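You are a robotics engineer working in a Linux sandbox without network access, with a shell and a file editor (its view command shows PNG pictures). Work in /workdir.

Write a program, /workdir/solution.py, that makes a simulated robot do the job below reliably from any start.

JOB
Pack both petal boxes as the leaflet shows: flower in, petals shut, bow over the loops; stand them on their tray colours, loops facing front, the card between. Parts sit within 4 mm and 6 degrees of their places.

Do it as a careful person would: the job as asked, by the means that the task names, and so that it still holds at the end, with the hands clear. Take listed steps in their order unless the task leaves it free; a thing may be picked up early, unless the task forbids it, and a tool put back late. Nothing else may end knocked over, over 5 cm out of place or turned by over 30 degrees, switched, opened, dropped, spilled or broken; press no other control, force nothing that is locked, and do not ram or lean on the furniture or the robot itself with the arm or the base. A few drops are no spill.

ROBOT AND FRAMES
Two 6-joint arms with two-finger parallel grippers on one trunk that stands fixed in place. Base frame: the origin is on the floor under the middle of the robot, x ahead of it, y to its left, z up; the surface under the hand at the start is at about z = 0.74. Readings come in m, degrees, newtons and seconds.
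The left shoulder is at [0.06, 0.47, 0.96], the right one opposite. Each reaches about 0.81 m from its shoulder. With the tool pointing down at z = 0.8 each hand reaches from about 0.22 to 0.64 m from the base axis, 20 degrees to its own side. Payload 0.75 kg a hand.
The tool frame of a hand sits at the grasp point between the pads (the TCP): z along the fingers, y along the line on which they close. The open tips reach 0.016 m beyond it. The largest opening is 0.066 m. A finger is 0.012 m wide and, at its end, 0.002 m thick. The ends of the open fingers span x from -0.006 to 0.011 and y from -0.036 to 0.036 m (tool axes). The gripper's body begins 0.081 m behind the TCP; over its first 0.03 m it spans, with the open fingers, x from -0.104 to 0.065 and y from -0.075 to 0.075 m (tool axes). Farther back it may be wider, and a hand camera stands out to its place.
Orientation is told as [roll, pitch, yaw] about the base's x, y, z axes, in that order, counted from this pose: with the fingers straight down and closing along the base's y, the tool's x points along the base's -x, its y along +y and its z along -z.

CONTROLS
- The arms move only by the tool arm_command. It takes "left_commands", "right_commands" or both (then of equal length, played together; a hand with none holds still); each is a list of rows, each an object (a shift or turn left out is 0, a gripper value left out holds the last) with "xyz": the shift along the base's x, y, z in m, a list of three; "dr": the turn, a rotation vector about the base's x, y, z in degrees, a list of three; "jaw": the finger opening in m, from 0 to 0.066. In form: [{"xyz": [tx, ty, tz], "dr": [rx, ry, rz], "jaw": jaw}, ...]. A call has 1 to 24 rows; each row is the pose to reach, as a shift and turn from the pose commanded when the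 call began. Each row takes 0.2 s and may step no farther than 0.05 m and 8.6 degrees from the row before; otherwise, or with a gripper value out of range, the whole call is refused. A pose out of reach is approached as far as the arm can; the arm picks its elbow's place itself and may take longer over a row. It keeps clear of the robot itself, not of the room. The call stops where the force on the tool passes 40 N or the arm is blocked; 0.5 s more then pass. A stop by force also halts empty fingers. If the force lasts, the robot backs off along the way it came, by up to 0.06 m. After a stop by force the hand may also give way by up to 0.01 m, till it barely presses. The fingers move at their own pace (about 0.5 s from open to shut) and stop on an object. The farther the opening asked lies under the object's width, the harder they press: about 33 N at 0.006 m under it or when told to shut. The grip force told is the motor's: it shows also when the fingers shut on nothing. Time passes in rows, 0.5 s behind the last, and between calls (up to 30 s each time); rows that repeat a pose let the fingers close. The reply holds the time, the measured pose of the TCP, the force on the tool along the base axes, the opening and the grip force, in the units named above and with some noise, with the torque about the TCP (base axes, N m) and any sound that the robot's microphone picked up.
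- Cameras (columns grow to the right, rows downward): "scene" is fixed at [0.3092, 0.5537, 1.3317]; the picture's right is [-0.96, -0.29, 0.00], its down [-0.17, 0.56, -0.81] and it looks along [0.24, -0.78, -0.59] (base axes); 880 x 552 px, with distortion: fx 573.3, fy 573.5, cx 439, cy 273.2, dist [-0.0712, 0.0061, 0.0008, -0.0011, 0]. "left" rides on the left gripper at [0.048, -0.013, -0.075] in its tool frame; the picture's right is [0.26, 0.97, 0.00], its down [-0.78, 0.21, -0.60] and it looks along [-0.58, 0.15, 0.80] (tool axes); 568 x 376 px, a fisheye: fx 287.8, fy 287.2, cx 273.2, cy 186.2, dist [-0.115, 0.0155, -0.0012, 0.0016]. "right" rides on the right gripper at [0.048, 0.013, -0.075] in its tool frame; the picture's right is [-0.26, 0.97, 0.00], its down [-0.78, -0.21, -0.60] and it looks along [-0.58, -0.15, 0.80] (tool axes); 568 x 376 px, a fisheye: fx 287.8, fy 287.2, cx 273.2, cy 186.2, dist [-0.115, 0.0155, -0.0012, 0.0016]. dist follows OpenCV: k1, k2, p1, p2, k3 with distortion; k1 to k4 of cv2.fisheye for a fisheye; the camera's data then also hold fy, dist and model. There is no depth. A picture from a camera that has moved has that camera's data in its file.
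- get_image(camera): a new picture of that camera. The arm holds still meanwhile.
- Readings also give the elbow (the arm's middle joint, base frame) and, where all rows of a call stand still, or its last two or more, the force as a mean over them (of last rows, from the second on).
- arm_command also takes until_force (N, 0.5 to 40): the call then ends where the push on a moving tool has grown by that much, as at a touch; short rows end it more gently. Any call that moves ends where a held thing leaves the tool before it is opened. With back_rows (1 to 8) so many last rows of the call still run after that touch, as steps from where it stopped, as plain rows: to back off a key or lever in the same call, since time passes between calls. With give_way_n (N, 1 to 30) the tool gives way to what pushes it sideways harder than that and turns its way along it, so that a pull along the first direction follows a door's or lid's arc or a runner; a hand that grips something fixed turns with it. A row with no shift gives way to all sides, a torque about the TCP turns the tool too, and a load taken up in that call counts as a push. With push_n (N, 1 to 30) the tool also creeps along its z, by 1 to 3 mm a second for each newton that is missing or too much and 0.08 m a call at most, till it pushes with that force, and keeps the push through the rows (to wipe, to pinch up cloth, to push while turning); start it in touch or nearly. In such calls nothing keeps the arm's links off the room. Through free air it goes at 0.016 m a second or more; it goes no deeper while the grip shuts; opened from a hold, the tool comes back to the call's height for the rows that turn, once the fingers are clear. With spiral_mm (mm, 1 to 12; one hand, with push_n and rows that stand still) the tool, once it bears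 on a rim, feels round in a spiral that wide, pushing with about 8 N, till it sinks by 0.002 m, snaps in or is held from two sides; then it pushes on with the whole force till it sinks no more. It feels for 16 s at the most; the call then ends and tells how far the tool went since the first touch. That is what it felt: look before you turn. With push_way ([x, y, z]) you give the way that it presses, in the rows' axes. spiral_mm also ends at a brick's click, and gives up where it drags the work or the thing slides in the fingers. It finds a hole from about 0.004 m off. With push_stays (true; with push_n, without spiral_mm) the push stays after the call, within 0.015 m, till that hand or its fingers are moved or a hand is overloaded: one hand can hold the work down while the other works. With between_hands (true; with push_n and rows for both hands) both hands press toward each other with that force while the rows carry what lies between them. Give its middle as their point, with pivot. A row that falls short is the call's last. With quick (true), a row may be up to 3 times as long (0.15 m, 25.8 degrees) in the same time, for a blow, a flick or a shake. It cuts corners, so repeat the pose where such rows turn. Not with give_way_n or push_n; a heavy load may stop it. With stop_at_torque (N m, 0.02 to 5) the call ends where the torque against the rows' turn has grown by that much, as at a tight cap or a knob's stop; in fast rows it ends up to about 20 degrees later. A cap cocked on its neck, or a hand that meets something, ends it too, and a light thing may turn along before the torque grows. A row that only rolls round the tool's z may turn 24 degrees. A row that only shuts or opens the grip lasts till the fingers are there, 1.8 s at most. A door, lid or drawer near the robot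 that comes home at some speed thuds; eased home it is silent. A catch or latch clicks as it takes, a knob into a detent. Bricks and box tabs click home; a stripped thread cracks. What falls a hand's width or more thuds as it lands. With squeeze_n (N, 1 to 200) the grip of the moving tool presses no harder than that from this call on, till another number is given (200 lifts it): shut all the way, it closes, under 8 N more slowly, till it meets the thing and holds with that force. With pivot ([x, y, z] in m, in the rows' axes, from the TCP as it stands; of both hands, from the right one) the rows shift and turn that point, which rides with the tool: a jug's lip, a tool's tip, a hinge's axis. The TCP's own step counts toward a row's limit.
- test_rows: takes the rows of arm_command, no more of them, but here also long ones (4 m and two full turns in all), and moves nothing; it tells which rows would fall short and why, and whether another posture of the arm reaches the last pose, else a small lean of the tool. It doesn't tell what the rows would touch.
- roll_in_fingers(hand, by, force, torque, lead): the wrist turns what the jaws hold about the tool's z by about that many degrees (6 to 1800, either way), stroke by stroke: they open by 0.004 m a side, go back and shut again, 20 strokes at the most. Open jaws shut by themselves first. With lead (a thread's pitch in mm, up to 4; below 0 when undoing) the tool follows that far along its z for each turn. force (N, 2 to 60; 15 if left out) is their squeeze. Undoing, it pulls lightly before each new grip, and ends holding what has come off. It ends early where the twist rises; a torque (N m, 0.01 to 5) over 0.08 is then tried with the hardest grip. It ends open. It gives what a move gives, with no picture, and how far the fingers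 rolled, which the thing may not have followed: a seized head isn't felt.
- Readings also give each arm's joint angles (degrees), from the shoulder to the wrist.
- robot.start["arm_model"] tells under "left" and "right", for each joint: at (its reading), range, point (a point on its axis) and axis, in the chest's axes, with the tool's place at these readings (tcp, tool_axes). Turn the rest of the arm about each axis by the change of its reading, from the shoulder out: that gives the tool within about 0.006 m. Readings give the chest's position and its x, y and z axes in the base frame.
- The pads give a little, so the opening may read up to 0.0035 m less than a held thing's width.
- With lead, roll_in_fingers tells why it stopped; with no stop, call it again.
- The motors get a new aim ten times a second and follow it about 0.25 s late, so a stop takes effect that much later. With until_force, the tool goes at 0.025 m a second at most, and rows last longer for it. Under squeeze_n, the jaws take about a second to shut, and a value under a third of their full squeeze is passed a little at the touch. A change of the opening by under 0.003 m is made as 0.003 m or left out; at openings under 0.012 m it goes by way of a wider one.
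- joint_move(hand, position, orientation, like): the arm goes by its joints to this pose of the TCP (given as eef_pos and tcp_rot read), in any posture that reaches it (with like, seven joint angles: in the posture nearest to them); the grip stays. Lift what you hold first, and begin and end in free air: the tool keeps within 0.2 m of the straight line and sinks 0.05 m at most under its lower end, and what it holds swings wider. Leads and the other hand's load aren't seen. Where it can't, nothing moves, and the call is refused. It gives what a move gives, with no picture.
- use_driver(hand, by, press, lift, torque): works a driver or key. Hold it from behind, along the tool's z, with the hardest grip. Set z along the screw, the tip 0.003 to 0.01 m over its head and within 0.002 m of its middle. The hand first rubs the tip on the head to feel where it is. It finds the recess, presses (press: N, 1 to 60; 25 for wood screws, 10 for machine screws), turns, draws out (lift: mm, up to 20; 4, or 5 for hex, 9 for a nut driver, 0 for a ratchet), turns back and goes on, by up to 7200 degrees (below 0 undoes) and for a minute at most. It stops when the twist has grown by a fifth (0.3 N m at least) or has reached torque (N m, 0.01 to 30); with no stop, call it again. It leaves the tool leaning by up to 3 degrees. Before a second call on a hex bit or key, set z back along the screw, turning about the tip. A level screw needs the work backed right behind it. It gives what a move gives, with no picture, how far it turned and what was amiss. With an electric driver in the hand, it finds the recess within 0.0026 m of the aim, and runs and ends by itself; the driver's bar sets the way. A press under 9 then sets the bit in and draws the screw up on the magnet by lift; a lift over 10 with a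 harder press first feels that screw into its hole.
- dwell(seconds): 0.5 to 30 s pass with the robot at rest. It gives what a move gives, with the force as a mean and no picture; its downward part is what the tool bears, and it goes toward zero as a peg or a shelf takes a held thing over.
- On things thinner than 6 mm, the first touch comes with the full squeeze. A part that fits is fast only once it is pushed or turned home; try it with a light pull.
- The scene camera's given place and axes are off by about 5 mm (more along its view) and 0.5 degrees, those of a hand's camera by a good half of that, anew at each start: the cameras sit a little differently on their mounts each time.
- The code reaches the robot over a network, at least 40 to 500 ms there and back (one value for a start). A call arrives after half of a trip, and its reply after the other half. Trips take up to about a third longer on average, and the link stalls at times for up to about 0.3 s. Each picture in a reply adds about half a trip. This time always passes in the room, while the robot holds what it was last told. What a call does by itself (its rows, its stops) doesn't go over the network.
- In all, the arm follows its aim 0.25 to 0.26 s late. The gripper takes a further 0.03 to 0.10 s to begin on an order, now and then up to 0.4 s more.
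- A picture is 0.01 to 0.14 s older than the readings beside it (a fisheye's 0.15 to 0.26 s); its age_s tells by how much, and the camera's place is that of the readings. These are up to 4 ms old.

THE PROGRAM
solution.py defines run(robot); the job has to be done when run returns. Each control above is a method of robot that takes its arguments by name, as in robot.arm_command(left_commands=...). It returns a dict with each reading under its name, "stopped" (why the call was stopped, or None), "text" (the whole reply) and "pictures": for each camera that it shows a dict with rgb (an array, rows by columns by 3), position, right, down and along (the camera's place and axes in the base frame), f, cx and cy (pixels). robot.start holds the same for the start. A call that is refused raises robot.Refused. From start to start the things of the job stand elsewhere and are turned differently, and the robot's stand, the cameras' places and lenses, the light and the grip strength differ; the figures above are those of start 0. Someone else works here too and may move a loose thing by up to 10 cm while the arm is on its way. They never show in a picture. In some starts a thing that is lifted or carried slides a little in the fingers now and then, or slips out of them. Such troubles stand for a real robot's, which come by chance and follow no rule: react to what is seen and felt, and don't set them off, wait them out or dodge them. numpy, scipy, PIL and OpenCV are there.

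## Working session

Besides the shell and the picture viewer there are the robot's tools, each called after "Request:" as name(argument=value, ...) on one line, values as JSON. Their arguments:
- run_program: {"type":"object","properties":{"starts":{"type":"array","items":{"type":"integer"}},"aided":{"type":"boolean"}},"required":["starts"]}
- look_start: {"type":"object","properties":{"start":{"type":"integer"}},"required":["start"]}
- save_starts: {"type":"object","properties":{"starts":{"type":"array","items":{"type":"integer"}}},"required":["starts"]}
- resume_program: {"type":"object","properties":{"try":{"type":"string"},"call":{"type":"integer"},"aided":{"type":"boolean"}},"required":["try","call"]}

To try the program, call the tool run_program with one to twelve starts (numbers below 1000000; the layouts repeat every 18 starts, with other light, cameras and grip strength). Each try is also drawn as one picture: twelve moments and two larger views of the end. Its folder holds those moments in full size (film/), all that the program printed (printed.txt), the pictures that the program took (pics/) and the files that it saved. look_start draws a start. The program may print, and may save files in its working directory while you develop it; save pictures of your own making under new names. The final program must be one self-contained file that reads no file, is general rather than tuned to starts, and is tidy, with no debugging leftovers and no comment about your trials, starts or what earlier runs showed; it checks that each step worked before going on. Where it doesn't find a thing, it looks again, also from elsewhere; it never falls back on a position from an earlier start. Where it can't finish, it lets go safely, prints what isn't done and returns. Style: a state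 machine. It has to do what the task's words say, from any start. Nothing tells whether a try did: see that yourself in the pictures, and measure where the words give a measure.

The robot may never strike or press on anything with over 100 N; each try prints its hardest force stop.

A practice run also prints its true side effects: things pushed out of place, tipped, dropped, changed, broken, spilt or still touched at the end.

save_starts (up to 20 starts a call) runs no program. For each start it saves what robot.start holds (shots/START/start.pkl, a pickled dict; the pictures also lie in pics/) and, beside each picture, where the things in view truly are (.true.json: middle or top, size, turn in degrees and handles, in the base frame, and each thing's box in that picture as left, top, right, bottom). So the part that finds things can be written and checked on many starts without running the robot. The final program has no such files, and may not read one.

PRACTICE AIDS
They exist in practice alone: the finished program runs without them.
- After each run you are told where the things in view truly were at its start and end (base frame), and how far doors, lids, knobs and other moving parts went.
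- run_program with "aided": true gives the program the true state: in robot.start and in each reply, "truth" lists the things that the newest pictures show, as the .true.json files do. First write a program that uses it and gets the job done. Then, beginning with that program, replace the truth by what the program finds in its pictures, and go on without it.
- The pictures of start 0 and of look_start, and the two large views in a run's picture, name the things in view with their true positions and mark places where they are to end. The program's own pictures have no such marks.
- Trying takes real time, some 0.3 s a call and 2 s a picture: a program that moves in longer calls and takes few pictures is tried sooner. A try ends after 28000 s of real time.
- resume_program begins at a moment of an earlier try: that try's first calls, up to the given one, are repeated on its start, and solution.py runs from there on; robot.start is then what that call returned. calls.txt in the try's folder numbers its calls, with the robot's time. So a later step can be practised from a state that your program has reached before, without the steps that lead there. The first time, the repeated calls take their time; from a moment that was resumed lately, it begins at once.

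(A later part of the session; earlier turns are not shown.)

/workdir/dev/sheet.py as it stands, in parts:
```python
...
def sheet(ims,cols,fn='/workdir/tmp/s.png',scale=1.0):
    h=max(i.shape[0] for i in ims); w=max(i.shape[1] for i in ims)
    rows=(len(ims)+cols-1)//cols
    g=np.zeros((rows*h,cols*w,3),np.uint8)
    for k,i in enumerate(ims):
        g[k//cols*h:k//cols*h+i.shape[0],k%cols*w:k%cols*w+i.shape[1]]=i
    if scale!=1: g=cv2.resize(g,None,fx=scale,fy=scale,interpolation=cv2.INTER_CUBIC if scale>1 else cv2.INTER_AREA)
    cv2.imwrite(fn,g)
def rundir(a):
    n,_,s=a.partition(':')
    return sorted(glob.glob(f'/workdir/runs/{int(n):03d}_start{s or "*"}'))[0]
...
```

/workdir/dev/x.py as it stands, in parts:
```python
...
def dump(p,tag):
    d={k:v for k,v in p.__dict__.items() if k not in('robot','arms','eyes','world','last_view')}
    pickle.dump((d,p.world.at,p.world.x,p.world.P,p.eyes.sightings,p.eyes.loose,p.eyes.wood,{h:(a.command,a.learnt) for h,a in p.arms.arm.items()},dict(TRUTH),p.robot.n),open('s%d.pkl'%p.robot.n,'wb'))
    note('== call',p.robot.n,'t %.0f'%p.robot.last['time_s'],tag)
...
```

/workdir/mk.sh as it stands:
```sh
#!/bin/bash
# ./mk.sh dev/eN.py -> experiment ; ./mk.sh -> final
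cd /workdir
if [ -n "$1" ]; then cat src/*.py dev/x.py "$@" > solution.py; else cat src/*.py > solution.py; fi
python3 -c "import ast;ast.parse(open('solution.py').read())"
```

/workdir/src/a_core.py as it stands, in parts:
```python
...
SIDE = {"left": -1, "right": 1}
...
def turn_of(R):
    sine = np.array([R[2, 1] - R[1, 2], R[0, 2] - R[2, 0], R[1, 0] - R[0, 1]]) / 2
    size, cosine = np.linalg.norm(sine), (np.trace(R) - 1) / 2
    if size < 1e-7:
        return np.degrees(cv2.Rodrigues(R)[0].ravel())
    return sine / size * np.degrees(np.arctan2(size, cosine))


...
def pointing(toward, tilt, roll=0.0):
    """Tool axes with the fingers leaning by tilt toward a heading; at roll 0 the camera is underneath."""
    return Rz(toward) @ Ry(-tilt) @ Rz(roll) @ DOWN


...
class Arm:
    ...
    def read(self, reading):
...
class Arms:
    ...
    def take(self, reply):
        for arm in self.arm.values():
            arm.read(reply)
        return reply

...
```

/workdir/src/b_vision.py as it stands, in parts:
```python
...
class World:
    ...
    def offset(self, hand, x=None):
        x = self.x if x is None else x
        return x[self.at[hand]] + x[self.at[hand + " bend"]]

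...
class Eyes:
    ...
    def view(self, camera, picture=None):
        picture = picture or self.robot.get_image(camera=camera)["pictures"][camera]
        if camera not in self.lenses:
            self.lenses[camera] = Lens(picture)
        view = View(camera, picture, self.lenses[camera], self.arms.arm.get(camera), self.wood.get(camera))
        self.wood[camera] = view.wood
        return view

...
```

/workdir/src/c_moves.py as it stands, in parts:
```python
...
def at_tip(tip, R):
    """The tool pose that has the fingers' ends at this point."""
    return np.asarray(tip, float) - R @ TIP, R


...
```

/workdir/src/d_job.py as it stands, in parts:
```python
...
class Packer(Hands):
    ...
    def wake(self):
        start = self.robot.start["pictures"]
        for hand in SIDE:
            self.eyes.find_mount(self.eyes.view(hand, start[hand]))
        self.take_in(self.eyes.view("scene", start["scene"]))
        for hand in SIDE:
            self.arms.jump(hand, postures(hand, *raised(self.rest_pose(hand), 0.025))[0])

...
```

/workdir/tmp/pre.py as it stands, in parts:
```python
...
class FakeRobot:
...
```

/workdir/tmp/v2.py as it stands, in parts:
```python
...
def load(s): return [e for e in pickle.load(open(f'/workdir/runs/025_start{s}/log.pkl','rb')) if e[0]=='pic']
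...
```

```bash
cd /workdir && cat >> tmp/pre.py <<'E'
def pics(run):
    L=pickle.load(open(rundir(run)+'/log.pkl','rb')); out=[]
    for e in L:
        if e[0]=='pic':
            if e[3]['rgb'].ndim<3: e[3]['rgb']=cv2.imdecode(e[3]['rgb'],1)
            out.append(e)
    return L,out
_LENS={}
def state(L,e):
    """a Packer as it was when picture e was taken, and the view"""
    st=dict(L[0][1]); p=Packer(FakeRobot(st)); p.arms.take(e[4]); at,x,P,si,lo,ho=e[6]
    p.world.at,p.world.x,p.world.P,p.eyes.sightings,p.eyes.loose,p.holding=dict(at),x.copy(),P.copy(),dict(si),set(lo),ho
    p.eyes.lenses=_LENS.setdefault(id(L),{})
    for h in SIDE: p.arms[h].offset=p.world.offset(h)
    return p,p.eyes.view(e[1],e[3])
PAL=np.array([(90,140,190),(150,230,150),(200,170,250),(40,110,20),(110,30,200),(160,30,110),(0,220,230),(0,200,0),(220,220,220)],np.uint8)
def classes(v): k=PAL[v.kind]; k[v.dark]=0; return k
def bgr(v): return np.ascontiguousarray(v.rgb[...,::-1]).astype(np.uint8)
E
cat > tmp/v3.py <<'E'
exec(open('/workdir/tmp/pre.py').read())
L,P=pics('26:9'); p,v=state(L,P[-1]); ims=[bgr(v),classes(v)]
L,P=pics('26:11')
for i in (5,6,7,8): ims.append(bgr(state(L,P[i])[1]))
sheet(ims,3,scale=.8)
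E
python3 tmp/v3.py
cat > dev/e27.py <<'E'
def main(p):
    p.wake(); h='left'; out=[]
    for y in (-.1,0,.1,.2,.3,.45):
        for toward,tilt,roll in ((0,0,0),(0,0,170),(0,0,90),(0,15,90),(0,30,0),(0,30,90),(-45,30,0)):
            for z in (.76,.9):
                if z>.8 and (tilt,roll) not in ((0,0),(30,0)): continue
                R=pointing(toward,tilt,roll); p0,R0=p.arms[h].command; xs=np.arange(.38,.15,-.01)
                rows=[{'xyz':(at_tip([x,y,z],R)[0]-p0).tolist(),'dr':turn_of(R@R0.T).tolist()} for x in xs]
                r=p.robot.r.test_rows(left_commands=rows); out.append((y,toward,tilt,roll,z,xs,r))
    pickle.dump(out,open('rows.pkl','wb'))
E
./mk.sh dev/e27.py
```

```text
(no output)
```

View /workdir/tmp/s.png

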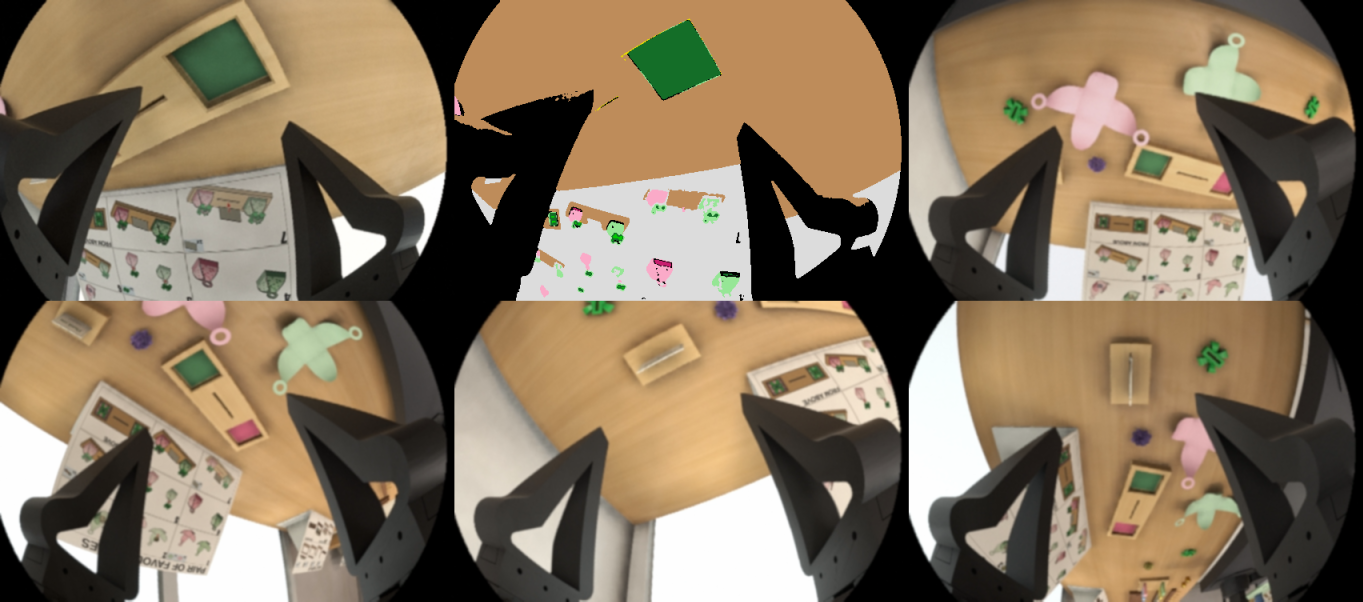

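Request:
run_program(starts=[9])

```text
start 9: the program ran to its end; ended at 28 s after 62 calls; force stops 0; side effects: none; picture: runs/027_start9/film.png
truly, at the start (base frame, m): wooden favour tray middle [0.51, -0.004, 0.749], turned -80.0 degrees; green favour box middle [0.374, -0.015, 0.74], turned 61.0 degrees; yellow wax rose middle [0.258, 0.172, 0.755], turned -19.0 degrees; ribbon bow middle [0.438, 0.282, 0.746], turned 169.0 degrees; pink favour box middle [0.398, -0.227, 0.74], turned 99.0 degrees; purple wax peony middle [0.394, -0.398, 0.75], turned -135.0 degrees; ribbon bow middle [0.259, -0.261, 0.746], turned 107.0 degrees; greeting card middle [0.519, -0.218, 0.773], turned -95.0 degrees; pink box front loop petal middle [0.407, -0.283, 0.757], turned to 72.1 degrees (shut 0.0, open 70.0); pink box left petal middle [0.348, -0.235, 0.752], turned to 72.2 degrees (shut 0.0, open 70.0); pink box right petal middle [0.448, -0.219, 0.752], turned to 72.2 degrees (shut 0.0, open 70.0); pink box back loop petal middle [0.389, -0.171, 0.757], turned to 72.1 degrees (shut 0.0, open 70.0); card holder middle [0.519, -0.218, 0.75], turned -95.0 degrees; green box left petal middle [0.33, 0.009, 0.752], turned to 72.2 degrees (shut 0.0, open 70.0); green box back loop petal middle [0.401, 0.035, 0.757], turned to 72.1 degrees (shut 0.0, open 70.0); green box front loop petal middle [0.346, -0.065, 0.757], turned to 72.1 degrees (shut 0.0, open 70.0)
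truly, at the end (base frame, m): wooden favour tray middle [0.51, -0.004, 0.749], turned -80.0 degrees; green favour box middle [0.374, -0.015, 0.74], turned 61.0 degrees; yellow wax rose middle [0.258, 0.172, 0.755], turned -19.0 degrees; ribbon bow middle [0.438, 0.282, 0.746], turned 169.0 degrees; pink favour box middle [0.398, -0.227, 0.74], turned 99.0 degrees; purple wax peony middle [0.394, -0.398, 0.75], turned -135.0 degrees; ribbon bow middle [0.259, -0.261, 0.746], turned 107.0 degrees; greeting card middle [0.519, -0.218, 0.773], turned -95.0 degrees; green wax tablet middle [0.359, 0.575, 0.785], turned -90.0 degrees; brass finial middle [0.239, 0.58, 0.755], turned -90.0 degrees; pink wax tablet middle [0.439, 0.575, 0.785], turned -90.0 degrees; yellow wax tablet middle [0.359, 0.655, 0.785], turned -90.0 degrees; pink box front loop petal middle [0.407, -0.283, 0.757], turned to 72.1 degrees (shut 0.0, open 70.0); tablet holder middle [0.399, 0.615, 0.75], turned -90.0 degrees; pink box left petal middle [0.348, -0.235, 0.752], turned to 72.2 degrees (shut 0.0, open 70.0); blue wax tablet middle [0.439, 0.655, 0.785], turned -90.0 degrees
truly, parts that move: pink box front loop petal turns from 0 (shut) to 70 (open) degrees: 72.1 at the start, 72.1 to 72.1 on the way, 72.1 at the end; pink box left petal turns from 0 (shut) to 70 (open) degrees: 72.2 at the start, 72.2 to 72.2 on the way, 72.2 at the end; pink box right petal turns from 0 (shut) to 70 (open) degrees: 72.2 at the start, 72.2 to 72.2 on the way, 72.2 at the end; pink box back loop petal turns from 0 (shut) to 70 (open) degrees: 72.1 at the start, 72.1 to 72.1 on the way, 72.1 at the end; green box left petal turns from 0 (shut) to 70 (open) degrees: 72.2 at the start, 72.2 to 72.2 on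 the way, 72.2 at the end; green box back loop petal turns from 0 (shut) to 70 (open) degrees: 72.1 at the start, 72.1 to 72.1 on the way, 72.1 at the end; green box front loop petal turns from 0 (shut) to 70 (open) degrees: 72.1 at the start, 72.1 to 72.1 on the way, 72.1 at the end
```

```bash
cd /workdir && ls && wc -l src/*.py dev/x.py && cat mk.sh
```

```text
dev
mk.sh
old
pics
runs
shots
solution.py
src
start0
tmp
  281 src/a_core.py
  558 src/b_vision.py
  297 src/c_moves.py
  230 src/d_job.py
   67 dev/x.py
 1433 total
#!/bin/bash
# ./mk.sh dev/eN.py -> experiment ; ./mk.sh -> final
cd /workdir
if [ -n "$1" ]; then cat src/*.py dev/x.py "$@" > solution.py; else cat src/*.py > solution.py; fi
python3 -c "import ast;ast.parse(open('solution.py').read())"
```

```bash
cd /workdir && cat src/a_core.py
```

```text
from collections import namedtuple

import cv2
import numpy as np
from scipy.interpolate import CubicSpline, PchipInterpolator
from scipy.spatial import cKDTree

# Lengths are in m and angles in degrees unless a name or a comment says otherwise.
TABLE = 0.74
UP = np.array([0.0, 0.0, 1.0])
SIDE = {"left": -1, "right": 1}
OTHER = {"left": "right", "right": "left"}
OPEN = 0.066


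class Trouble(Exception):
    """A step did not come out as it should."""


# ---------------------------------------------------------------- geometry

def turn(vector):
    return cv2.Rodrigues(np.radians(np.asarray(vector, float)))[0]


def turn_of(R):
    sine = np.array([R[2, 1] - R[1, 2], R[0, 2] - R[2, 0], R[1, 0] - R[0, 1]]) / 2
    size, cosine = np.linalg.norm(sine), (np.trace(R) - 1) / 2
    if size < 1e-7:
        return np.degrees(cv2.Rodrigues(R)[0].ravel())
    return sine / size * np.degrees(np.arctan2(size, cosine))


def Rz(angle):
    c, s = np.cos(np.radians(angle)), np.sin(np.radians(angle))
    return np.array([[c, -s, 0], [s, c, 0], [0, 0, 1]])


def Ry(angle):
    c, s = np.cos(np.radians(angle)), np.sin(np.radians(angle))
    return np.array([[c, 0, s], [0, 1, 0], [-s, 0, c]])


def wrap(angle, period=360):
    return (angle + period / 2) % period - period / 2


def heading(vector):
    return np.degrees(np.arctan2(vector[1], vector[0]))


def squared(M):
    u, _, v = np.linalg.svd(M)
    return u @ v


DOWN = np.diag([-1.0, 1.0, -1.0])


def from_rpy(rpy):
    return Rz(rpy[2]) @ Ry(rpy[1]) @ turn([rpy[0], 0, 0]) @ DOWN


def to_rpy(R):
    M = R @ DOWN
    return np.degrees([np.arctan2(M[2, 1], M[2, 2]), -np.arcsin(np.clip(M[2, 0], -1, 1)),
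                       np.arctan2(M[1, 0], M[0, 0])])


def pointing(toward, tilt, roll=0.0):
    """Tool axes with the fingers leaning by tilt toward a heading; at roll 0 the camera is underneath."""
    return Rz(toward) @ Ry(-tilt) @ Rz(roll) @ DOWN


# ---------------------------------------------------------------- the arms

UPPER_ARM, ELBOW_BEND, FOREARM, HAND = 0.3059, 11.31, 0.3, 0.2
JOINT_LOW = np.array([-170, -100, 22, -170, -102, -172])
JOINT_HIGH = np.array([170, 68, 172, 170, 122, 172])
TIP = np.array([0.0037, 0.0, 0.016])    # middle of the fingers' ends, tool frame


def shoulder(hand):
    return np.array([0.06, -0.47 * SIDE[hand], 0.96])


def links(hand, q):
    """Elbow, wrist and the tool's axes."""
    s = SIDE[hand]
    base = Rz(s * q[0])
    fore = base @ Ry(q[1] + q[2])
    elbow = shoulder(hand) + UPPER_ARM * (base @ Ry(q[1] + ELBOW_BEND))[:, 2]
    return elbow, elbow + FOREARM * fore[:, 2], fore @ Rz(s * q[3]) @ Ry(q[4]) @ Rz(s * q[5])


def forward(hand, q):
    _, wrist, R = links(hand, q)
    return wrist + HAND * R[:, 2], R


def postures(hand, p, R):
    """The joint angles, for both ways of the wrist, that put the tool at this pose."""
    s = SIDE[hand]
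    w = p - HAND * R[:, 2] - shoulder(hand)
    d = np.linalg.norm(w)
    if not 0.05 < d < UPPER_ARM + FOREARM:
        return []
    bend = np.degrees(np.arccos((d * d - UPPER_ARM ** 2 - FOREARM ** 2) / (2 * UPPER_ARM * FOREARM)))
    lean = np.degrees(np.arccos(w[2] / d) - np.arccos((d * d + UPPER_ARM ** 2 - FOREARM ** 2) / (2 * UPPER_ARM * d)))
    M = (Rz(heading(w)) @ Ry(lean + bend)).T @ R
    a, b, c = heading(M[:, 2]), np.degrees(np.arccos(np.clip(M[2, 2], -1, 1))), heading([-M[2, 0], M[2, 1]])
    arm = [s * heading(w), lean - ELBOW_BEND, bend + ELBOW_BEND]
    return [np.array(arm + [s * a, b, s * c]), np.array(arm + [wrap(s * a + 180), -b, wrap(s * c + 180)])]


def nearest_posture(hand, p, R, near):
    found = [near + wrap(q - near) for q in postures(hand, p, R)]
    return min(found, key=lambda q: np.abs(q - near).sum()) if found else None


def within_limits(q):
    return q is not None and bool(np.all(q > JOINT_LOW) and np.all(q < JOINT_HIGH))


def between(start, end, step, angle_step):
    """Poses along a straight line, without the first."""
    spin = turn_of(end[1] @ start[1].T)
    n = max(1, int(np.ceil(max(np.linalg.norm(end[0] - start[0]) / step, np.linalg.norm(spin) / angle_step))))
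    return [(start[0] + (end[0] - start[0]) * i / n, turn(spin * i / n) @ start[1]) for i in range(1, n + 1)]


class Arm:
    """One arm, with a model of its joints' sag and friction that learns from every free move."""

    def __init__(self, hand, reading):
        self.hand = hand
        self.offset = np.zeros(6)          # true joint angles less the readings
        self.learnt = np.zeros((2, 6))     # extra lag of each joint, going down and going up
        self.read(reading)
        self.command = self.read_pose

    def read(self, reading):
        hand = self.hand
        self.read_pose = np.array(reading[hand + "_eef_pos"]), from_rpy(reading[hand + "_tcp_rot"])
        told = np.delete(reading[hand + "_joint angles"], 2)
        q = nearest_posture(hand, *self.read_pose, told)
        self.q = q if q is not None and np.abs(q - told).max() < 0.5 else told
        self.width = reading[hand + "_gripper_width"]
        self.force = np.array(reading[hand + "_wrist_force"])

    @property
    def pose(self):
        return forward(self.hand, self.q + self.offset)

    def lag(self, q, way):
        """How far each joint stays from its command while it moves in this way (-1 to 1)."""
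        s = SIDE[self.hand]
        elbow, wrist, R = links(self.hand, q)
        out, fore = Rz(s * q[0])[:, 0], (wrist - elbow) / FOREARM
        at_elbow = out @ (0.39 * fore + 0.09 * R[:, 2])
        at_shoulder = at_elbow + 2 * out @ (elbow - shoulder(self.hand))
        weight = np.cross(R[:, 2], -UP)
        pitch_axis = R @ Rz(-s * q[5])[:, 1]
        sag = np.array([0, 1.48 * at_shoulder, 1.27 * at_elbow, 0.65 * s * fore @ weight, 0.3 * pitch_axis @ weight, 0])
        friction = np.array([0.16, 0.17 + 0.87 * abs(at_shoulder), 0.48, 0.17, 0.2, 0.18])
        return sag - friction * way + self.learnt[0] * (1 - way) / 2 + self.learnt[1] * (1 + way) / 2

    def joint_path(self, poses, q=None):
        """True joint angles along the poses, or None where the arm cannot follow them."""
        q = self.q + self.offset if q is None else q
        path = []
        for p, R in poses:
            nxt = nearest_posture(self.hand, p, R, q)
            if not within_limits(nxt) or np.abs(nxt - q).max() > 35:
                return None
            path.append(nxt)
            q = nxt
        return path

    def commands(self, path):
        """The poses to command so that the joints run along the path, and the way in which each ends."""
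        last, way, out = self.q, np.zeros(6), []
        for true in path:
            q = true - self.offset
            if np.abs(q - last).max() > 1e-6:
                way = np.tanh((q - last) / 0.04)
            out.append(forward(self.hand, q - self.lag(q, way)))
            last = q
        return out, way

    def learn(self, goal, way):
        miss = self.q + self.offset - goal
        if np.abs(miss).max() < 2.5:
            for side, moved in enumerate((way < -0.7, way > 0.7)):
                self.learnt[side] += 0.35 * np.clip(miss, -0.6, 0.6) * moved


class Arms:
    """Moves both arms by true poses."""

    def __init__(self, robot):
        self.robot = robot
        self.arm = {hand: Arm(hand, robot.start) for hand in SIDE}

    def __getitem__(self, hand):
        return self.arm[hand]

    def take(self, reply):
        for arm in self.arm.values():
            arm.read(reply)
        return reply

    def play(self, plans, free=True, **options):
        """Run rows of (true joint angles, jaw) for each hand; gives the reason for a stop, or None."""
        rows, ways = {}, {}
        for hand, plan in plans.items():
            poses, ways[hand] = self[hand].commands([q for q, _ in plan])
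            rows[hand], last = [], self[hand].command
            for pose, (_, jaw) in zip(poses, plan):
                rows[hand] += [(*piece, jaw) for piece in between(last, pose, 0.048, 8.3)]
                last = pose
        count = max(len(r) for r in rows.values())
        for first in range(0, count, 24):
            call, ends = {}, {}
            for hand, poses in rows.items():
                piece = (poses + poses[-1:] * count)[first:min(first + 24, count)]
                p0, R0 = self[hand].command
                call[hand + "_commands"] = [
                    {"xyz": (p - p0).tolist(), "dr": turn_of(R @ R0.T).tolist(), **({} if jaw is None else {"jaw": float(jaw)})}
                    for p, R, jaw in piece]
                ends[hand] = piece[-1][:2]
            reply = self.take(self.robot.arm_command(**call, **options))
            stop = reply["stopped"] or next((key for key in reply if "out of reach" in key), None)
            for hand in rows:
                self[hand].command = self[hand].read_pose if stop else ends[hand]
            if stop:
                return stop
        if free:
            for hand, plan in plans.items():
                self[hand].learn(plan[-1][0], ways[hand])
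        return None

    def plan(self, hand, waypoints, step=0.03, angle_step=7.5):
        """Rows along straight lines through waypoints (position, axes) or (position, axes, jaw)."""
        poses, jaws, last = [], [], self[hand].pose
        for point in waypoints:
            line = between(last, point[:2], step, angle_step)
            poses += line
            jaws += [point[2] if len(point) > 2 else None] * len(line)
            last = point[:2]
        path = self[hand].joint_path(poses)
        if path is None:
            raise Trouble(f"the {hand} arm cannot follow a path")
        return list(zip(path, jaws))

    def move(self, hand, *waypoints, step=0.03, **options):
        return self.play({hand: self.plan(hand, waypoints, step)}, **options)

    def settle(self, goals, within=0.0008, tries=3):
        """Correct small misses of the poses {hand: (position, axes)}."""
        for _ in range(tries):
            off = {hand: goal for hand, goal in goals.items() if np.linalg.norm(self[hand].pose[0] - goal[0]) > within}
            if not off:
                return
            self.play({hand: self.plan(hand, [goal]) * 2 for hand, goal in off.items()})

    def jaw(self, hand, width, rows=1, **options):
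        self.take(self.robot.arm_command(**{hand + "_commands": [{"jaw": float(width)}] * rows}, **options))
        return self[hand].width

    def jump(self, hand, q):
        """Go by the joints to these true angles."""
        arm = self[hand]
        told = q - arm.offset
        p, R = forward(hand, told)
        reply = self.take(self.robot.joint_move(hand=hand, position=p.tolist(), orientation=to_rpy(R).tolist(),
                                                like=np.insert(told, 2, 0.0).tolist()))
        arm.command = arm.read_pose if reply["stopped"] else (p, R)
        return reply["stopped"]
```

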